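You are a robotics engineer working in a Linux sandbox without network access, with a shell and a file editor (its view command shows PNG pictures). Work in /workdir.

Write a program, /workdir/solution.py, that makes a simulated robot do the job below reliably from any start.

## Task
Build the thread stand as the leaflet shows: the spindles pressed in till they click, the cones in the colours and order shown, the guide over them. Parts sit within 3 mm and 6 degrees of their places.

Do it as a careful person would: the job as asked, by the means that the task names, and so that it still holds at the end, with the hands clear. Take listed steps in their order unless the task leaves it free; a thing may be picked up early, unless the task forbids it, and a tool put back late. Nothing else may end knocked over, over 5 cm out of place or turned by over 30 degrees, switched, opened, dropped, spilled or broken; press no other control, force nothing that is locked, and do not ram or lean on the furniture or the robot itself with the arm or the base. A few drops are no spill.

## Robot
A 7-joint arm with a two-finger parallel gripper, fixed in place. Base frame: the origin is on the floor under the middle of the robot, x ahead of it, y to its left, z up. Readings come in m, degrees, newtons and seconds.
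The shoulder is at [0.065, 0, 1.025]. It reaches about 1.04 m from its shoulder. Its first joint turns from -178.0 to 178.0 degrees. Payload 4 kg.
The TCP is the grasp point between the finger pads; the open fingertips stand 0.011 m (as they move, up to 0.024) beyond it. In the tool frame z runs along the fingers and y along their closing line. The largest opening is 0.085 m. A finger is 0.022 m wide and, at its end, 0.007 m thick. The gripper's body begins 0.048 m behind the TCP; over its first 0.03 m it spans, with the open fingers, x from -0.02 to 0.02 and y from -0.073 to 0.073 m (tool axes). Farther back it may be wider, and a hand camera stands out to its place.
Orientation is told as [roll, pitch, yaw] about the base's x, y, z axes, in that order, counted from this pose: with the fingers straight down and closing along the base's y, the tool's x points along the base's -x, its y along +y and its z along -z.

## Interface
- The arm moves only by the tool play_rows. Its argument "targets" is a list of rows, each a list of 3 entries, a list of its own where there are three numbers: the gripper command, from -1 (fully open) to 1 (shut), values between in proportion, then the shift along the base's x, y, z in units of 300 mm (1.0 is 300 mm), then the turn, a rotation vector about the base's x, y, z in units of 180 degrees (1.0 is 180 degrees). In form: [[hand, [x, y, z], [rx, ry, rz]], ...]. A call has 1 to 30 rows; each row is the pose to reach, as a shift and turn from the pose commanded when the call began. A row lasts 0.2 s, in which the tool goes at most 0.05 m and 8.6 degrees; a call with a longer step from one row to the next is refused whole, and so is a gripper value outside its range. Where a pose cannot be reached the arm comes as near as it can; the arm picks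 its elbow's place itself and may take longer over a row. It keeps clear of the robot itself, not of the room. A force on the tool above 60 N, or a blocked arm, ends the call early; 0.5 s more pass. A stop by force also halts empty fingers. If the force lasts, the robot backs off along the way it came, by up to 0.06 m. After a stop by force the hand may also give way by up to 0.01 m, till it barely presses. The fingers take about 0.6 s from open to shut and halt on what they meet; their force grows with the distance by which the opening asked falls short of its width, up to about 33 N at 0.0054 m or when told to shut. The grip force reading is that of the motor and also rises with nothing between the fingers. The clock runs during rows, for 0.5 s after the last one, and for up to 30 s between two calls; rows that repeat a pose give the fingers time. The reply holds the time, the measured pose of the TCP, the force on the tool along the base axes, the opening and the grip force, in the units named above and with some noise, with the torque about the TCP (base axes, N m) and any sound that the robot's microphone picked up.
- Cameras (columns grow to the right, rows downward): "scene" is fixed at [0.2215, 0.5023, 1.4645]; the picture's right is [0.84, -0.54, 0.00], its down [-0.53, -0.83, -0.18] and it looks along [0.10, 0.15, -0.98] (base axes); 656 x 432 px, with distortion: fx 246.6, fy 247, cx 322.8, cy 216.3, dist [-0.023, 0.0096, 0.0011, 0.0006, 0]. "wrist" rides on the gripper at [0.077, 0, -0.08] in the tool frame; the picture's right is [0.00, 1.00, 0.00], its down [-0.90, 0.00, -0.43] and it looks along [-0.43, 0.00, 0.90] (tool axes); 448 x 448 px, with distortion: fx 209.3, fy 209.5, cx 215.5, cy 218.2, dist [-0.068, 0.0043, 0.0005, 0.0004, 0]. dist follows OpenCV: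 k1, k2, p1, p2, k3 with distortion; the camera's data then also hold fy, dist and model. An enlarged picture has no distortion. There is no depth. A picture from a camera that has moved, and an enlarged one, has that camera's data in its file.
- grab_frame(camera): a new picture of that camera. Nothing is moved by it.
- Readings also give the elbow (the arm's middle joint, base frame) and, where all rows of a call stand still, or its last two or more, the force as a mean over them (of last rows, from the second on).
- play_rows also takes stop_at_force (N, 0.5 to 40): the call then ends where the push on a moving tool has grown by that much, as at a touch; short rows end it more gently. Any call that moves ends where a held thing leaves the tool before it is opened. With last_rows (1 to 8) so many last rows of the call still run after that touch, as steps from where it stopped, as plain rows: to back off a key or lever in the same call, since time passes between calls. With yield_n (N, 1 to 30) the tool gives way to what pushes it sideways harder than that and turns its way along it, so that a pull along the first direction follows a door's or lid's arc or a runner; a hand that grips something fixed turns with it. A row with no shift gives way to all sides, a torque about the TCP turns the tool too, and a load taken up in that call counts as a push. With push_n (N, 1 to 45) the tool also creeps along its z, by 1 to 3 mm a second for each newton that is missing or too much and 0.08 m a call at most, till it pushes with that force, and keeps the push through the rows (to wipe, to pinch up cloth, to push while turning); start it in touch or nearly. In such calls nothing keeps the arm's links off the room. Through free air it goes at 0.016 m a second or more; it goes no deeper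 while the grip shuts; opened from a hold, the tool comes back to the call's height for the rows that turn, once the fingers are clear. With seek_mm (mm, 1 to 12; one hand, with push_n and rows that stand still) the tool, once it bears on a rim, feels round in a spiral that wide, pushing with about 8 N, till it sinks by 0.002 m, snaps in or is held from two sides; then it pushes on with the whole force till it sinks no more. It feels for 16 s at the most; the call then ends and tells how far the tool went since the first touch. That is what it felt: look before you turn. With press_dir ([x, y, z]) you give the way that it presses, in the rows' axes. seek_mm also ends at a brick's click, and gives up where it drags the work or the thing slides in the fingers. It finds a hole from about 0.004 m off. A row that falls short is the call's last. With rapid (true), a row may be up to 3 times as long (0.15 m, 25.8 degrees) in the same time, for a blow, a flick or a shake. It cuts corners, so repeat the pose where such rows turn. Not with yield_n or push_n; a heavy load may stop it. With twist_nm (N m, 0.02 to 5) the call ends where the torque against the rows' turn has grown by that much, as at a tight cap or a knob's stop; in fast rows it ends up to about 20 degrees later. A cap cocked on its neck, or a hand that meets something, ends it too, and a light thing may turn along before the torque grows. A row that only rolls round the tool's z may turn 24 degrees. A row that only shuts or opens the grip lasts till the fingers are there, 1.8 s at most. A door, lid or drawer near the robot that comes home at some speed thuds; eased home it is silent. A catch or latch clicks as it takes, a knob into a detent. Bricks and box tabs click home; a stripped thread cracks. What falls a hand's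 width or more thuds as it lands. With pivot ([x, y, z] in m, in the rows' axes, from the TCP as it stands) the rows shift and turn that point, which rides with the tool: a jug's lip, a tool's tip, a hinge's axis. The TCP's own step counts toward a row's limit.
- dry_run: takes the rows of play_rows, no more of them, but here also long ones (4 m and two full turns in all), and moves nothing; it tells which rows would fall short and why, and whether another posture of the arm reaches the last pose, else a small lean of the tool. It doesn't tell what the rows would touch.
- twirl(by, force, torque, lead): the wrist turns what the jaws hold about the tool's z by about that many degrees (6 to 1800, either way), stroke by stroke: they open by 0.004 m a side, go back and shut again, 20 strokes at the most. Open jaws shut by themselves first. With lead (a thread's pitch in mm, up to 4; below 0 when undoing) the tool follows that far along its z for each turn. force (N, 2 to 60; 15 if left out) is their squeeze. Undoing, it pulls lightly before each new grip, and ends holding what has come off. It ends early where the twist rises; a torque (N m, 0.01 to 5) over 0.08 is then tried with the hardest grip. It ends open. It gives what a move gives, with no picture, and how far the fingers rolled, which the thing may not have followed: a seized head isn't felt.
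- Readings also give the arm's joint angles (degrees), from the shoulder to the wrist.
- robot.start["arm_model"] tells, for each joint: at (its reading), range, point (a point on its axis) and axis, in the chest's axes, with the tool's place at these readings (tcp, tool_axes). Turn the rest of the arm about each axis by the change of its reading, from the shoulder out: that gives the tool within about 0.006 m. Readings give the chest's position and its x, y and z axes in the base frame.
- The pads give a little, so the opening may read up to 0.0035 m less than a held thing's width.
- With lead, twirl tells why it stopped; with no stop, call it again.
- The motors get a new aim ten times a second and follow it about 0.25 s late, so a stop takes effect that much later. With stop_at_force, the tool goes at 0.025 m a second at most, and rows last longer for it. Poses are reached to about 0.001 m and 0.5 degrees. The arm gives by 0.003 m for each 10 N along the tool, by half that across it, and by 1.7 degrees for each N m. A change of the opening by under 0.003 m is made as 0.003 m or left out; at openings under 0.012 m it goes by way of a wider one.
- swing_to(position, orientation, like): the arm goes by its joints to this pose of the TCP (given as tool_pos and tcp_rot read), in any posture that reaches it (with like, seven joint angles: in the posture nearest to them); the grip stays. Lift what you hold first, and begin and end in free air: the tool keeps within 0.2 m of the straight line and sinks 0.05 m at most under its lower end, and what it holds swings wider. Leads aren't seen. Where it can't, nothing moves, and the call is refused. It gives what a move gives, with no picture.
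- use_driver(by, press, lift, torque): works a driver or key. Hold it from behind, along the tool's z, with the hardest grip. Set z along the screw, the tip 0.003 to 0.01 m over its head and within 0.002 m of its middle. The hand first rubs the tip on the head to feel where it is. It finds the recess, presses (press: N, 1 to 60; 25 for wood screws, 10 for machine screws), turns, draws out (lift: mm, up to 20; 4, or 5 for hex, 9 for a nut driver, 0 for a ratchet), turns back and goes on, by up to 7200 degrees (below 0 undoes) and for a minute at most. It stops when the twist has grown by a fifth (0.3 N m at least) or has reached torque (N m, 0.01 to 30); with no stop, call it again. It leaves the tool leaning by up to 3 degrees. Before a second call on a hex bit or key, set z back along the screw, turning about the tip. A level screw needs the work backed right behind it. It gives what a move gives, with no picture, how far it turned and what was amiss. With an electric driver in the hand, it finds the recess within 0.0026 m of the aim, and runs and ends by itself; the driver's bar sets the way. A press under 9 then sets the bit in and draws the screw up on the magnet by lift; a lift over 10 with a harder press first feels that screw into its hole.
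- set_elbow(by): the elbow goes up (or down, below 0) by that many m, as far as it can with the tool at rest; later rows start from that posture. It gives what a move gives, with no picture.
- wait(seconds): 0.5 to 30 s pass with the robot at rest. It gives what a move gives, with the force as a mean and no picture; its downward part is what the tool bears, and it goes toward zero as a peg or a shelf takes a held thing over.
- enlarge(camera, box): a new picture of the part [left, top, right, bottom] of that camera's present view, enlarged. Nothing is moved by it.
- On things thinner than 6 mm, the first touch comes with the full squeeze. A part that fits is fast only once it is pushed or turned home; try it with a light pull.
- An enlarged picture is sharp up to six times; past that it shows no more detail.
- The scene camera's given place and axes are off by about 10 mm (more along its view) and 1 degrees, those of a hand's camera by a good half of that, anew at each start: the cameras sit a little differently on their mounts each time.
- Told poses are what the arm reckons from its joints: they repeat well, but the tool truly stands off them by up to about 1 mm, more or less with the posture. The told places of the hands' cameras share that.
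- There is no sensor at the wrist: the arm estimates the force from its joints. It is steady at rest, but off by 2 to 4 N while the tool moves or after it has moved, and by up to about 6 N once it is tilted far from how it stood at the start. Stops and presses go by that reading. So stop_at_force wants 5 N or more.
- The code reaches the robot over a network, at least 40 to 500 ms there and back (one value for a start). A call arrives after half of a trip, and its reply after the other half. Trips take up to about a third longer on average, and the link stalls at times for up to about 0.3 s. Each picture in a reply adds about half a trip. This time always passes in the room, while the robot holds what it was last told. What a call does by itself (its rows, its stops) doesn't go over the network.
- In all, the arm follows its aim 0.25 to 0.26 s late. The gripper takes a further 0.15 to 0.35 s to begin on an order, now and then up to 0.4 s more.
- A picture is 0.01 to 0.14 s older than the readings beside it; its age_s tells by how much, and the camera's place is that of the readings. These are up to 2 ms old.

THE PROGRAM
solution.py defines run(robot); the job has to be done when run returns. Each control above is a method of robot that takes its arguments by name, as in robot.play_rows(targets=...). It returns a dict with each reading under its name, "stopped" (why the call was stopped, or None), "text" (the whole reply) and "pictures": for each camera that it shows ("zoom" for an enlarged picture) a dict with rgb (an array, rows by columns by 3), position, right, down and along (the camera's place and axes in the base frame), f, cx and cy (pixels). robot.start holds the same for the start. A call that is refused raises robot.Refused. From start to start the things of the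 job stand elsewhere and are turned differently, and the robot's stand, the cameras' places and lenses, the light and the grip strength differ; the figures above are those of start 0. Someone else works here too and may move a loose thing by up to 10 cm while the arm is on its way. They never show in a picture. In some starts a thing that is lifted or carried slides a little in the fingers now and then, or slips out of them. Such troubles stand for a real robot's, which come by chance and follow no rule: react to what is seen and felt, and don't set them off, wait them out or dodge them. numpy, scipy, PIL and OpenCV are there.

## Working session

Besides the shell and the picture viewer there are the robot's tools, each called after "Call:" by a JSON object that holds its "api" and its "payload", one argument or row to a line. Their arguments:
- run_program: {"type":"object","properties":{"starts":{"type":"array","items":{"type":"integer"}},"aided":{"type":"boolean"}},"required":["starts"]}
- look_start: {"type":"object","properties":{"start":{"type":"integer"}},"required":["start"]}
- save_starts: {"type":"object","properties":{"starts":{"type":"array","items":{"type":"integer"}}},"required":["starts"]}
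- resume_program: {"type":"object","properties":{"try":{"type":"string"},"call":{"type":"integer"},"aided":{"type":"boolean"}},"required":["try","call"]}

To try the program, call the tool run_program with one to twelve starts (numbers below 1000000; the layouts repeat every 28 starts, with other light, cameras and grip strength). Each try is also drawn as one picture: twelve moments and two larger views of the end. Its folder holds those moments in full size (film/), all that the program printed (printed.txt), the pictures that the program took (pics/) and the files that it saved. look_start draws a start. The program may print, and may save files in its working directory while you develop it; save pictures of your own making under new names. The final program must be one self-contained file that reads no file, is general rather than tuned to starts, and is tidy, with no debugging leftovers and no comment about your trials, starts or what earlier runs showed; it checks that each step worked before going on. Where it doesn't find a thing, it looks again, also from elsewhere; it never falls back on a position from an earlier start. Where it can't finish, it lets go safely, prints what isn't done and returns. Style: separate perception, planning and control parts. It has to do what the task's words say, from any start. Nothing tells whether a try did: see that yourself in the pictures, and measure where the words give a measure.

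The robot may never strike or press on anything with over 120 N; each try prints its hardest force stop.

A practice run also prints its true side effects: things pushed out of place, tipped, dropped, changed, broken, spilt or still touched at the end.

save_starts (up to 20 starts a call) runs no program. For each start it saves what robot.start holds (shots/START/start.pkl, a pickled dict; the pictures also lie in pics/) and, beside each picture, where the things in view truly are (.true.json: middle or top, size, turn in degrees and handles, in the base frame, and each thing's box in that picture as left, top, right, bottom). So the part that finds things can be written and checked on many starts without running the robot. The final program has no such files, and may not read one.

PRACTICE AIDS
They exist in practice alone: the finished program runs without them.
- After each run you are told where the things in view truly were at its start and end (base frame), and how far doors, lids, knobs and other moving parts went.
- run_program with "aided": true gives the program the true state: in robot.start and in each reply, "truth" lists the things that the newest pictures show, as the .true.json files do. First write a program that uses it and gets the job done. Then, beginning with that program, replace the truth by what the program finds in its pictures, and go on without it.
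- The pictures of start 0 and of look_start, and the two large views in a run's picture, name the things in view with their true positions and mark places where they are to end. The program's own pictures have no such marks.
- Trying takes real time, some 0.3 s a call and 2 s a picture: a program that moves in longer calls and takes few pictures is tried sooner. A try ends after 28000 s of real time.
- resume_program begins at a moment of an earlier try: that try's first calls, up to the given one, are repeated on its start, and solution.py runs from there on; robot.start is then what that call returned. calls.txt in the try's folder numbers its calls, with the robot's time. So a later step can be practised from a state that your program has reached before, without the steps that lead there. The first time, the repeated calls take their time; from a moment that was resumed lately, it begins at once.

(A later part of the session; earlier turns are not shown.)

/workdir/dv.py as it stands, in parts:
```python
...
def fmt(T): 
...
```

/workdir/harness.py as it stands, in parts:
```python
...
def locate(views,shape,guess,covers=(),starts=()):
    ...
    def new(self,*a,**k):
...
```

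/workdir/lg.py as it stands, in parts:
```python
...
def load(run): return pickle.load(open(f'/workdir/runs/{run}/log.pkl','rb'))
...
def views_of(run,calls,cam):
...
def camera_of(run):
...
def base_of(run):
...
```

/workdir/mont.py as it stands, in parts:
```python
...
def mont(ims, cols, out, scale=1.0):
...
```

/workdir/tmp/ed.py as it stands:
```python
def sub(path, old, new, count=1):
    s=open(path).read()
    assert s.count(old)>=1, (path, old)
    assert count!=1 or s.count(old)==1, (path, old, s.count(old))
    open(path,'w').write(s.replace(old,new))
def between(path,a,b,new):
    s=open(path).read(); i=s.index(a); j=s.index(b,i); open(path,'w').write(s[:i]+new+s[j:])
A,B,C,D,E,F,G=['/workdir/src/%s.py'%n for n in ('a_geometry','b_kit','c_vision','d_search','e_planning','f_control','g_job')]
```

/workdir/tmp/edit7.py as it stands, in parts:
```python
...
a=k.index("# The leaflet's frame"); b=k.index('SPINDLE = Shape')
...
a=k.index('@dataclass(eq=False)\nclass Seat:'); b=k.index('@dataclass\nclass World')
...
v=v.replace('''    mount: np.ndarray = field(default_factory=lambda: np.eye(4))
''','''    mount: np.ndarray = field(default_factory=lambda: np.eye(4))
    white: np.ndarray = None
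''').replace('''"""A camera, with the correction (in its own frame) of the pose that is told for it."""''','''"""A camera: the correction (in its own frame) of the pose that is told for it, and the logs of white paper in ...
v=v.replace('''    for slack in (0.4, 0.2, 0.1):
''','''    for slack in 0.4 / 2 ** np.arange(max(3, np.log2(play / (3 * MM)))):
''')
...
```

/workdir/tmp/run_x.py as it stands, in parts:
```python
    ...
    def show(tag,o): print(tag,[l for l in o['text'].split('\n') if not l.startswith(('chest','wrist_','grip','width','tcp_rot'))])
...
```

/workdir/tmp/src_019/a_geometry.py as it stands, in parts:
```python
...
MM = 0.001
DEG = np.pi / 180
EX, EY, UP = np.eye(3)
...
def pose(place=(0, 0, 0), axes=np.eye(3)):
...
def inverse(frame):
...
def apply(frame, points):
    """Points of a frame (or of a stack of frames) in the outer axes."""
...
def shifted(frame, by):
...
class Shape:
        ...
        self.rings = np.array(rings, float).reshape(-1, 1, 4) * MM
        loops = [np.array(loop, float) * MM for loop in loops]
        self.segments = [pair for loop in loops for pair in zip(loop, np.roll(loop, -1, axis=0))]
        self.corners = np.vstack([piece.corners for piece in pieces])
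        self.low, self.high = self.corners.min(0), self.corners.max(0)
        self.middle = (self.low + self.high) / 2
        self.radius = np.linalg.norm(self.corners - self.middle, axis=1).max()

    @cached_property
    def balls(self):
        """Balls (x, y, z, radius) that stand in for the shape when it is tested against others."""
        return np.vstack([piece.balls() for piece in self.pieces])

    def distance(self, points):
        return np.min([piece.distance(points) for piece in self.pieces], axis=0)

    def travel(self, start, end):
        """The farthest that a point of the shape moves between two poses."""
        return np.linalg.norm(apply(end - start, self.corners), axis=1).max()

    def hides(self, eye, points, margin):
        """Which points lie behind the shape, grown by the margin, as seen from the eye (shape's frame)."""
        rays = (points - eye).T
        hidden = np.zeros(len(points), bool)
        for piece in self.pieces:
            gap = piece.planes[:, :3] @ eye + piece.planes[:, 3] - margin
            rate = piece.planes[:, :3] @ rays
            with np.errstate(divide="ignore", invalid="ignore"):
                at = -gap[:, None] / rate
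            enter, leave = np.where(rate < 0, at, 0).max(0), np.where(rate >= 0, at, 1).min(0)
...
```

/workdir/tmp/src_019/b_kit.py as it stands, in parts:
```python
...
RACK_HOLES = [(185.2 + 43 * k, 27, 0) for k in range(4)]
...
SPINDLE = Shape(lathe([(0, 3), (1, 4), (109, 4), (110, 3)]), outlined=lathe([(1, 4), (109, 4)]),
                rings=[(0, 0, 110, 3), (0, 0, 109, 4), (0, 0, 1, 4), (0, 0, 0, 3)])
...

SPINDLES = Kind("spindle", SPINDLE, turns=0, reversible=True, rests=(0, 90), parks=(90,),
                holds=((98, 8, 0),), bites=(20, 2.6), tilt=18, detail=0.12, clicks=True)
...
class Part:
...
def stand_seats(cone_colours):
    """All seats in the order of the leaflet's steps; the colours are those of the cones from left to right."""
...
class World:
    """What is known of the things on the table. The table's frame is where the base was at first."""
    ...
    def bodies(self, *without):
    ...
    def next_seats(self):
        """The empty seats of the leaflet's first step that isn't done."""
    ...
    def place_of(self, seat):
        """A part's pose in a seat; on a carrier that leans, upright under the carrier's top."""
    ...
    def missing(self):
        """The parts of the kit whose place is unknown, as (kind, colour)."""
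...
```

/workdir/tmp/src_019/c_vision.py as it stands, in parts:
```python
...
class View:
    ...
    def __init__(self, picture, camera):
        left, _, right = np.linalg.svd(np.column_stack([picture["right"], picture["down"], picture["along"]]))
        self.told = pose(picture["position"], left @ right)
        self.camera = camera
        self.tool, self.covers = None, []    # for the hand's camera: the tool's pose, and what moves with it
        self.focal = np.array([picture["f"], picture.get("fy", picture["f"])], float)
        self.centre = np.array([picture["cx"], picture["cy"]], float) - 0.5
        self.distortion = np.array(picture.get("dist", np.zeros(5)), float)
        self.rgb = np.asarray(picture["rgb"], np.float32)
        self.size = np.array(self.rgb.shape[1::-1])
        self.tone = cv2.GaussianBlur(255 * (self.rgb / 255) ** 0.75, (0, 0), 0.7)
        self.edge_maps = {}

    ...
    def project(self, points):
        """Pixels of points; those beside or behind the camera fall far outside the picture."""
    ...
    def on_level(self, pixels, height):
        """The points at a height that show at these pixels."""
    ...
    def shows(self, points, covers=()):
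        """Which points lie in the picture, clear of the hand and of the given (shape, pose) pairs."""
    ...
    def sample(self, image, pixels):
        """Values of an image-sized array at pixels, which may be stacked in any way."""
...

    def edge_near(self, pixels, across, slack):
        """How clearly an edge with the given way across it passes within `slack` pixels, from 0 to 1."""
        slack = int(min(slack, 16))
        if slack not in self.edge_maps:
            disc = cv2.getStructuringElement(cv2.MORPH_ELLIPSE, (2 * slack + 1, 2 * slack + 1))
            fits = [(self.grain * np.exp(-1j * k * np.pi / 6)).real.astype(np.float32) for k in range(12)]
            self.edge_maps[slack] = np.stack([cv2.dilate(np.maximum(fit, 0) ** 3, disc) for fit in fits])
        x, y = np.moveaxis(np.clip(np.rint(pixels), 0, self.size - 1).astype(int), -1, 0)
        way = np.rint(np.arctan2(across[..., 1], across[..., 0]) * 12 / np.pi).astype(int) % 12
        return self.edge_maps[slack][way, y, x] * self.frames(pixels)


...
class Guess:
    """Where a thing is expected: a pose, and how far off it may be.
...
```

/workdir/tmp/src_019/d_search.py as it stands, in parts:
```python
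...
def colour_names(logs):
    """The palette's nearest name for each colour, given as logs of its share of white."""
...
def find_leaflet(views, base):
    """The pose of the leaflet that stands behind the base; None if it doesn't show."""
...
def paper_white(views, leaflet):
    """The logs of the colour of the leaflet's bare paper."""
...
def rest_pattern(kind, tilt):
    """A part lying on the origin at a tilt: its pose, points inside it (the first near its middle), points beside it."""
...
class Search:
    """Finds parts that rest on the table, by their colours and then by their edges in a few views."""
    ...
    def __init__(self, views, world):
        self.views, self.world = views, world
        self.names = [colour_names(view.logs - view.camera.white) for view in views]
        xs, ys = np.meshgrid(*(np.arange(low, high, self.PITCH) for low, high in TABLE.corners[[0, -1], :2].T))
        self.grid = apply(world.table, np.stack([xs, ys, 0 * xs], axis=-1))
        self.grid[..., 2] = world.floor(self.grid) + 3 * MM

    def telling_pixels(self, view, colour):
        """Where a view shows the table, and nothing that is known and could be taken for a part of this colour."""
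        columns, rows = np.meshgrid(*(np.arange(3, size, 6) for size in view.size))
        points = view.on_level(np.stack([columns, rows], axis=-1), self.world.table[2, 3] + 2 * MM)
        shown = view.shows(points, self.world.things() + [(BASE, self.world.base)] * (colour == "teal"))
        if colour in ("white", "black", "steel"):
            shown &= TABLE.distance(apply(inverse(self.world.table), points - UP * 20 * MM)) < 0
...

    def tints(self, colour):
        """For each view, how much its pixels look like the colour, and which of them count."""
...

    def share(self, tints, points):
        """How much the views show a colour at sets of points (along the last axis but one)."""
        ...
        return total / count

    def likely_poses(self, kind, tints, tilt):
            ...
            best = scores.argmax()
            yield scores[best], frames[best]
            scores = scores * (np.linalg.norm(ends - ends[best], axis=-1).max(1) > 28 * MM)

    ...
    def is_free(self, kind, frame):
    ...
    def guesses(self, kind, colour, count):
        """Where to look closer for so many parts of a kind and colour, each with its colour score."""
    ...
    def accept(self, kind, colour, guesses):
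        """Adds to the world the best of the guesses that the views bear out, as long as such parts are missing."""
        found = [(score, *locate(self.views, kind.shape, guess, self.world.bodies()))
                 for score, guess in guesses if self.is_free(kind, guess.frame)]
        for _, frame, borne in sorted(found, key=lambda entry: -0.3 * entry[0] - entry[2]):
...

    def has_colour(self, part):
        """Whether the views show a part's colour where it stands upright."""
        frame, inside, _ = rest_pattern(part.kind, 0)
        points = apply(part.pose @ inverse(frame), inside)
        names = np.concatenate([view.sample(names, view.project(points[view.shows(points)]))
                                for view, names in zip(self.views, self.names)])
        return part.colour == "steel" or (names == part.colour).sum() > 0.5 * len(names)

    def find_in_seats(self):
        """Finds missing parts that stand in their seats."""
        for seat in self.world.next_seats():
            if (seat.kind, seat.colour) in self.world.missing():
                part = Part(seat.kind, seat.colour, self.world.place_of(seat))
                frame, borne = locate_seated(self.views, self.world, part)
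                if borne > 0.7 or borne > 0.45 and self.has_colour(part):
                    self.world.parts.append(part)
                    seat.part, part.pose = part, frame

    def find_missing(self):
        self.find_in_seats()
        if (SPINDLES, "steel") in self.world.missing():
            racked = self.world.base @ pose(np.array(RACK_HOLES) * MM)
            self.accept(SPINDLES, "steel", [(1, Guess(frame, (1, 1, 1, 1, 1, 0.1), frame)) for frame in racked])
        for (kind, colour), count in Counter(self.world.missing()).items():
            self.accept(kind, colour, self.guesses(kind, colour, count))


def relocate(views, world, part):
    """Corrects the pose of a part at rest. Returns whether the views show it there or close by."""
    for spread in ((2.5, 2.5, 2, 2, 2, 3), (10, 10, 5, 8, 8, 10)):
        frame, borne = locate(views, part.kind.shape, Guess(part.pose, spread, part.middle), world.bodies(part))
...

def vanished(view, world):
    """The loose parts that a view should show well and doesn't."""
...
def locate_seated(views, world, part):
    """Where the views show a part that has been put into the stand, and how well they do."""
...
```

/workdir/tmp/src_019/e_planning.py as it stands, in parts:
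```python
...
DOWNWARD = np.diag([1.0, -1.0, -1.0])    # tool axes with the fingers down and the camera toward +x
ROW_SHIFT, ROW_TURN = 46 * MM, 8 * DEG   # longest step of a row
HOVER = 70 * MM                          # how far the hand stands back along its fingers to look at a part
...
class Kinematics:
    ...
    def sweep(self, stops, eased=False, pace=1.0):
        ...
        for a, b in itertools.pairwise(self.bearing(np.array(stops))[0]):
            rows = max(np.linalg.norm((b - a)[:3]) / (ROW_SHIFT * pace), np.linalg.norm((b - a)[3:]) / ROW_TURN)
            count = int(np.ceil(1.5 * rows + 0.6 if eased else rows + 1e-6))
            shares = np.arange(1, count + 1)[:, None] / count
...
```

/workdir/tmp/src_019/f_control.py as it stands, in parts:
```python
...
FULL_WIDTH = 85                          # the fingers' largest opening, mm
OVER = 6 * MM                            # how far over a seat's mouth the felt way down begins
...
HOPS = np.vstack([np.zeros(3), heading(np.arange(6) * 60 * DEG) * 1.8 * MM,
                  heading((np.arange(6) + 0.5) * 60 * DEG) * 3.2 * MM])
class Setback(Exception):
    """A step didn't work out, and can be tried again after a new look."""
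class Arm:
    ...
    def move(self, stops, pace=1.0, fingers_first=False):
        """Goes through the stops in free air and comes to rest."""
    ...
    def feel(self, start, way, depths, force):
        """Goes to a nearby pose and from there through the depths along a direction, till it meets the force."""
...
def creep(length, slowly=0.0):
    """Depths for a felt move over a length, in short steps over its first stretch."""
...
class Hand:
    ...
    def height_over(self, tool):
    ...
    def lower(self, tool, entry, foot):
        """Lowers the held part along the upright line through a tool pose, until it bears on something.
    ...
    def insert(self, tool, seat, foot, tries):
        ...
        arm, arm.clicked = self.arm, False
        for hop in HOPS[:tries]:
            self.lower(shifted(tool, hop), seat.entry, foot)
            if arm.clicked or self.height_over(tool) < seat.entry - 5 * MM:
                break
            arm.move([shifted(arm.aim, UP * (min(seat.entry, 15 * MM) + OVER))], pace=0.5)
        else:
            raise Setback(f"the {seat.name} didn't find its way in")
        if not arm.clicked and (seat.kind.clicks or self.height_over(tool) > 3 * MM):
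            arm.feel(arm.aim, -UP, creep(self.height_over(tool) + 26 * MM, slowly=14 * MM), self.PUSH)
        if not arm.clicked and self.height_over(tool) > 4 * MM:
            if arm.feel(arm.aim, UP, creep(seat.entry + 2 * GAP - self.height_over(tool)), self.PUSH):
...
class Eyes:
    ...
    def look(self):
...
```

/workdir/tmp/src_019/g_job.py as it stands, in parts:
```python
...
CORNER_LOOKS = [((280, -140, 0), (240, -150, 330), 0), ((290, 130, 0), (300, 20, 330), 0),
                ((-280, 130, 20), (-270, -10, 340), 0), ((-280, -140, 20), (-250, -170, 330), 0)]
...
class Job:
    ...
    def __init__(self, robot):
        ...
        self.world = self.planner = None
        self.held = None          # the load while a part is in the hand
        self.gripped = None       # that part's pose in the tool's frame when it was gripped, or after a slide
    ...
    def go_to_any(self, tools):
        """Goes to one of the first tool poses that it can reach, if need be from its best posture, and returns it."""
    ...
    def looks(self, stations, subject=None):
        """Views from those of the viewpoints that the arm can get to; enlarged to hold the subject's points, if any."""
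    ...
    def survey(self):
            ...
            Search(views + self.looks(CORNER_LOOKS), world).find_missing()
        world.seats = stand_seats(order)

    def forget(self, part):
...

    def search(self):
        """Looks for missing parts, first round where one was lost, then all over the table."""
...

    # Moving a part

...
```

View /workdir/tmp/y1.png

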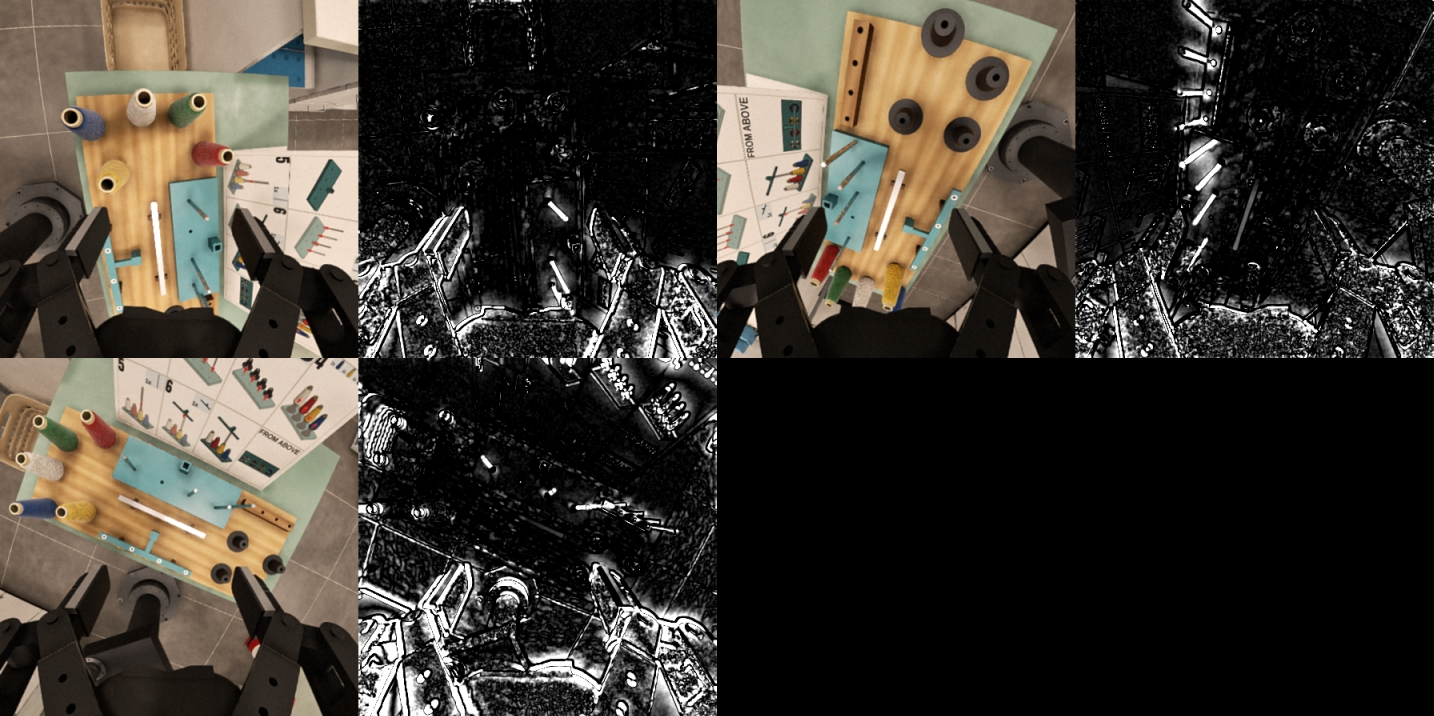

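```bash
cd /workdir && cat > tmp/e5.py <<'EOF'
from ed import *
sub(C,'''        self.focal = np.array([picture["f"]''','''        self.earlier = None                  # an earlier view from the same place
        self.focal = np.array([picture["f"]''')
sub(C,'''    def edge_near(self''','''    @cached_property
    def relief(self):
        """Per pixel, how much it stands out from its surroundings."""
        return np.abs(self.logs - np.log(cv2.medianBlur(np.uint8(self.rgb), 15) + np.float32(6))).max(-1)

    def novel(self, height):
        """Which pixels show a narrow thing, near a height, that the earlier view doesn't show."""
        if self.earlier is None:
            return np.zeros(self.relief.shape, bool)
        pixels = np.stack(np.meshgrid(*map(np.arange, self.size)), axis=-1)
        there = self.earlier.project(self.on_level(pixels, height)).reshape(pixels.shape)
        return self.relief - self.earlier.sample(cv2.dilate(self.earlier.relief, np.ones((3, 3))), there) > 0.07

    def edge_near(self''')
sub(D,'''        self.names = [colour_names(view.logs - view.camera.white) for view in views]
''','''        self.names = [colour_names(view.logs - view.camera.white) for view in views]
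''')
between(D,'    def tints(self, colour):','    def share(self','''    def matches(self, colour):
        """For each view, the pixels that have a colour. Steel mirrors what is round it, and is told by being new."""
        if colour == "steel":
            return [view.novel(self.world.base[2, 3]) for view in self.views]
        return [names == colour for names in self.names]

    def tints(self, colour):
        """For each view, how much its pixels look like the colour, and which of them count."""
        return [(cv2.GaussianBlur(np.float32(match), (0, 0), 1), self.telling_pixels(view, colour))
                for view, match in zip(self.views, self.matches(colour))]

''')
sub(D,'''        if colour in ("white", "black", "steel"):''','''        if colour == "steel":
            shown &= view.earlier is not None
        if colour in ("white", "black", "steel"):''')
sub(D,'''            yield scores[best], frames[best]
''','''            if self.is_free(kind, frames[best]):
                yield scores[best], frames[best]
''')
sub(D,'''                 for score, guess in guesses if self.is_free(kind, guess.frame)]''','''                 for score, guess in guesses]''')
between(D,'    def has_colour(self','def relocate(','''    def has_colour(self, part):
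        """Whether the views show a part's colour where it stands upright."""
        frame, inside, _ = rest_pattern(part.kind, 0)
        points = apply(part.pose @ inverse(frame), inside)
        seen = np.concatenate([view.sample(match, view.project(points[view.shows(points)]))
                               for view, match in zip(self.views, self.matches(part.colour))])
        return seen.sum() > 0.4 * len(seen)

    def find_in_seats(self):
        """Finds missing parts that stand in their seats."""
        for seat in self.world.next_seats():
            if (seat.kind, seat.colour) in self.world.missing():
                part = Part(seat.kind, seat.colour, self.world.place_of(seat))
                frame, borne = locate_seated(self.views, self.world, part)
                if borne > 0.7 or borne > 0.45 and self.has_colour(part):
                    self.world.parts.append(part)
                    seat.part = part

    def in_rack(self):
        """Where to look closer for spindles in their rack, each place with a score."""
        frames = self.world.base @ pose(np.array(RACK_HOLES) * MM)
        return [(0.3, Guess(frame, (1, 1, 1, 1, 1, 0.1), frame)) for frame in frames if self.is_free(SPINDLES, frame)]

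    def find_missing(self):
        self.find_in_seats()
        for (kind, colour), count in Counter(self.world.missing()).items():
            self.accept(kind, colour, [*self.guesses(kind, colour, count), *(self.in_rack() if kind is SPINDLES else ())])


''')
sub(B,"rests=(0, 90), parks=(90,),","rests=(90, 0, 80, 70), parks=(90,),")
sub(E,'''            rows = max(np.linalg.norm((b - a)[:3]) / (ROW_SHIFT * pace), np.linalg.norm((b - a)[3:]) / ROW_TURN)
''','''            angle = np.linalg.norm((b - a)[3:]) * np.sqrt(1 + max(np.hypot(*a[3:5]), np.hypot(*b[3:5])) / 2)
            rows = max(np.linalg.norm((b - a)[:3]) / (ROW_SHIFT * pace), angle / ROW_TURN)
''')
sub(E,"46 * MM, 8 * DEG   # longest","46 * MM, 8.4 * DEG # longest")
between(F,'        for hop in HOPS[:tries]:','        if not arm.clicked and self.height_over(tool) > 4 * MM:','''        for hop in HOPS[:tries]:
            self.lower(shifted(tool, hop), seat.entry, foot)
            if not arm.clicked and (seat.kind.clicks or self.height_over(tool) > 3 * MM):
                arm.feel(arm.aim, -UP, creep(self.height_over(tool) + 26 * MM, slowly=16 * MM), self.PUSH)
            if arm.clicked or self.height_over(tool) < seat.entry - 5 * MM:
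                break
            arm.move([shifted(arm.aim, UP * (min(seat.entry, 15 * MM) + OVER))], pace=0.5)
        else:
            raise Setback(f"the {seat.name} didn't find its way in")
''')
between(G,'    def search(self):','    # Moving a part','''    def looks_again(self):
        """Views from where those of the survey were taken, each with its forerunner."""
        views, self.arm.opening = [], FULL_WIDTH
        for earlier in self.first_views:
            if self.go_to_any([earlier.tool]) is not None:
                views.append(self.eyes.look())
                views[-1].earlier = earlier
        return views

    def search_rounds(self):
        """Views for a search: round where a part was lost, as in the survey, and of the table's corners."""
        if self.lost_at is not None and (SPINDLES, "steel") not in self.world.missing():
            spot = apply(inverse(self.world.table), self.lost_at) / MM * (1, 1, 0)
            yield self.looks([(spot, spot + (x, -70, 330), roll) for x, roll in ((-90, 30), (90, -30))])
        yield self.looks_again()
        yield self.looks(CORNER_LOOKS)

    def search(self):
        """Looks for missing parts, from ever more places."""
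        world, views = self.world, []
        for more in self.search_rounds():
            for view in more:
                for part in vanished(view, world):
                    self.forget(part)
            views += more
            Search(views, world).find_missing()
            if not world.missing():
                break
        self.lost_at = None

''')
sub(G,"        world.seats = stand_seats(order)\n","        world.seats, self.first_views = stand_seats(order), views[::-1]\n")
sub(G,"        self.held = None          # the load","        self.first_views = []     # those of the survey\n        self.held = None          # the load")
EOF
cd tmp && python3 e5.py; cd ..; cat tmp/t15.py | head -40; cat > tmp/y6.py <<'EOF'
from lg import *
run='019_start2'; cam=camera_of(run); base=base_of(run); st,L=load(run)
A=views_of(run,[5,7,10,12,14],cam); B=views_of(run,[102,104,106,108],cam)
w=World(base,base); w.leaflet=find_leaflet(A,base); cam.white=paper_white(A,w.leaflet)
t0=time.time(); Search(A,w).find_missing(); print(w.missing(),time.time()-t0)
w.seats=stand_seats(['white','red','yellow','blue'])
sp=[p for p in w.parts if p.kind is SPINDLES]
for p,k in zip(sp,(0,2,3)): w.seats[k].part=p; p.pose=w.place_of(w.seats[k])
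w.parts.remove(sp[3])
B[0].earlier=A[2]; B[2].earlier=A[4]; B[3].earlier=A[0]
S_=Search(B,w); t0=time.time()
for sc,g in [*S_.guesses(SPINDLES,'steel',1),*S_.in_rack()]:
    f,b=locate(B,SPINDLE,g,w.bodies()); print('%.2f'%sc,fmt(inverse(base)@g.frame),fmt(inverse(base)@f),'%.2f'%b)
S_.find_missing(); print(fmt(inverse(base)@w.parts[-1].pose),w.missing(),time.time()-t0)
mont([np.hstack([v.rgb[...,::-1].astype(np.uint8),np.uint8(np.dstack([t,t*m,t*m])*255)]) for v,(t,m) in zip(B,S_.tints('steel')) if v.earlier],2,'tmp/y1.png',0.7)
EOF
./py tmp/y6.py
```

```text
from dv import *
for f in SURVEYS[int(sys.argv[1]):int(sys.argv[2])]:
    st,w0,first,raws,zooms=scene_of(f); t0=time.time()
    lf=find_leaflet(raws,w0.base); first.camera.white=paper_white(raws,lf)
    print(f[14:-8],end='')
    w=World(w0.base,w0.base,lf); s=Search(raws,w); tt=[]
    s.find_missing(); tt=[time.time()-t0]
    txt=[]
    for p in w.parts:
        q=min([q for q in w0.parts if q.kind is p.kind and q.colour==p.colour],key=lambda q:np.linalg.norm(q.middle-p.middle))
        ang=angle_between(p.pose[:3,2],q.pose[:3,2])/DEG
        if p.kind.reversible: ang=min(ang,180-ang)
        e=np.linalg.norm(q.middle-p.middle)/MM
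        if e>3 or ang>4: txt.append('%s%s %.2f/%.2f %.0f,%.0f'%('!!' if e>4 or ang>5 else '',p.colour[:3]+p.kind.name[0],*support(raws,p.kind.shape,p.pose,w.bodies(p)),e,ang))
    print('   ',' | '.join(txt),'MISSING' if w.missing() else '',[(k.name,c) for k,c in w.missing()],'%.0fs'%sum(tt))
[] 16.327208995819092
0.49 [150.81   4.33  21.     0.     0.    45.  ] [148.51   5.23  18.71  -0.08  -0.03  44.99] 0.76
0.62 [114.81 -13.67  21.     0.     0.    45.  ] [110.56 -15.49   6.41   0.07   0.27  44.95] 0.68
0.38 [82.78 66.37 25.   84.92 35.18 35.18] [78.63 64.92 25.34 85.32 39.03 38.22] 0.18
0.39 [103.28  51.86  24.42  66.18  27.41  39.15] [97.02 48.48 31.93 63.71 31.4  41.57] 0.24
0.38 [175.14  -7.33  25.    49.01 -94.15 -94.15] [165.84  -9.3   26.65  45.35 -97.04 -97.7 ] 0.17
0.30 [185.2  27.    0.    0.    0.    0. ] [184.87  25.94  -0.37   1.41   0.21  -0.  ] -0.09
0.30 [228.2  27.    0.    0.    0.    0. ] [228.04  26.68  -0.05   0.51  -0.88  -0.  ] -0.05
0.30 [271.2  27.    0.    0.    0.    0. ] [271.09  26.99  -0.    -0.03  -0.01  -0.  ] -0.04
0.30 [314.2  27.    0.    0.    0.    0. ] [314.17  27.03  -0.    -0.18  -0.07  -0.  ] -0.11
[148.45   5.29  18.71   0.     0.    44.99] [] 4.454528570175171
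```

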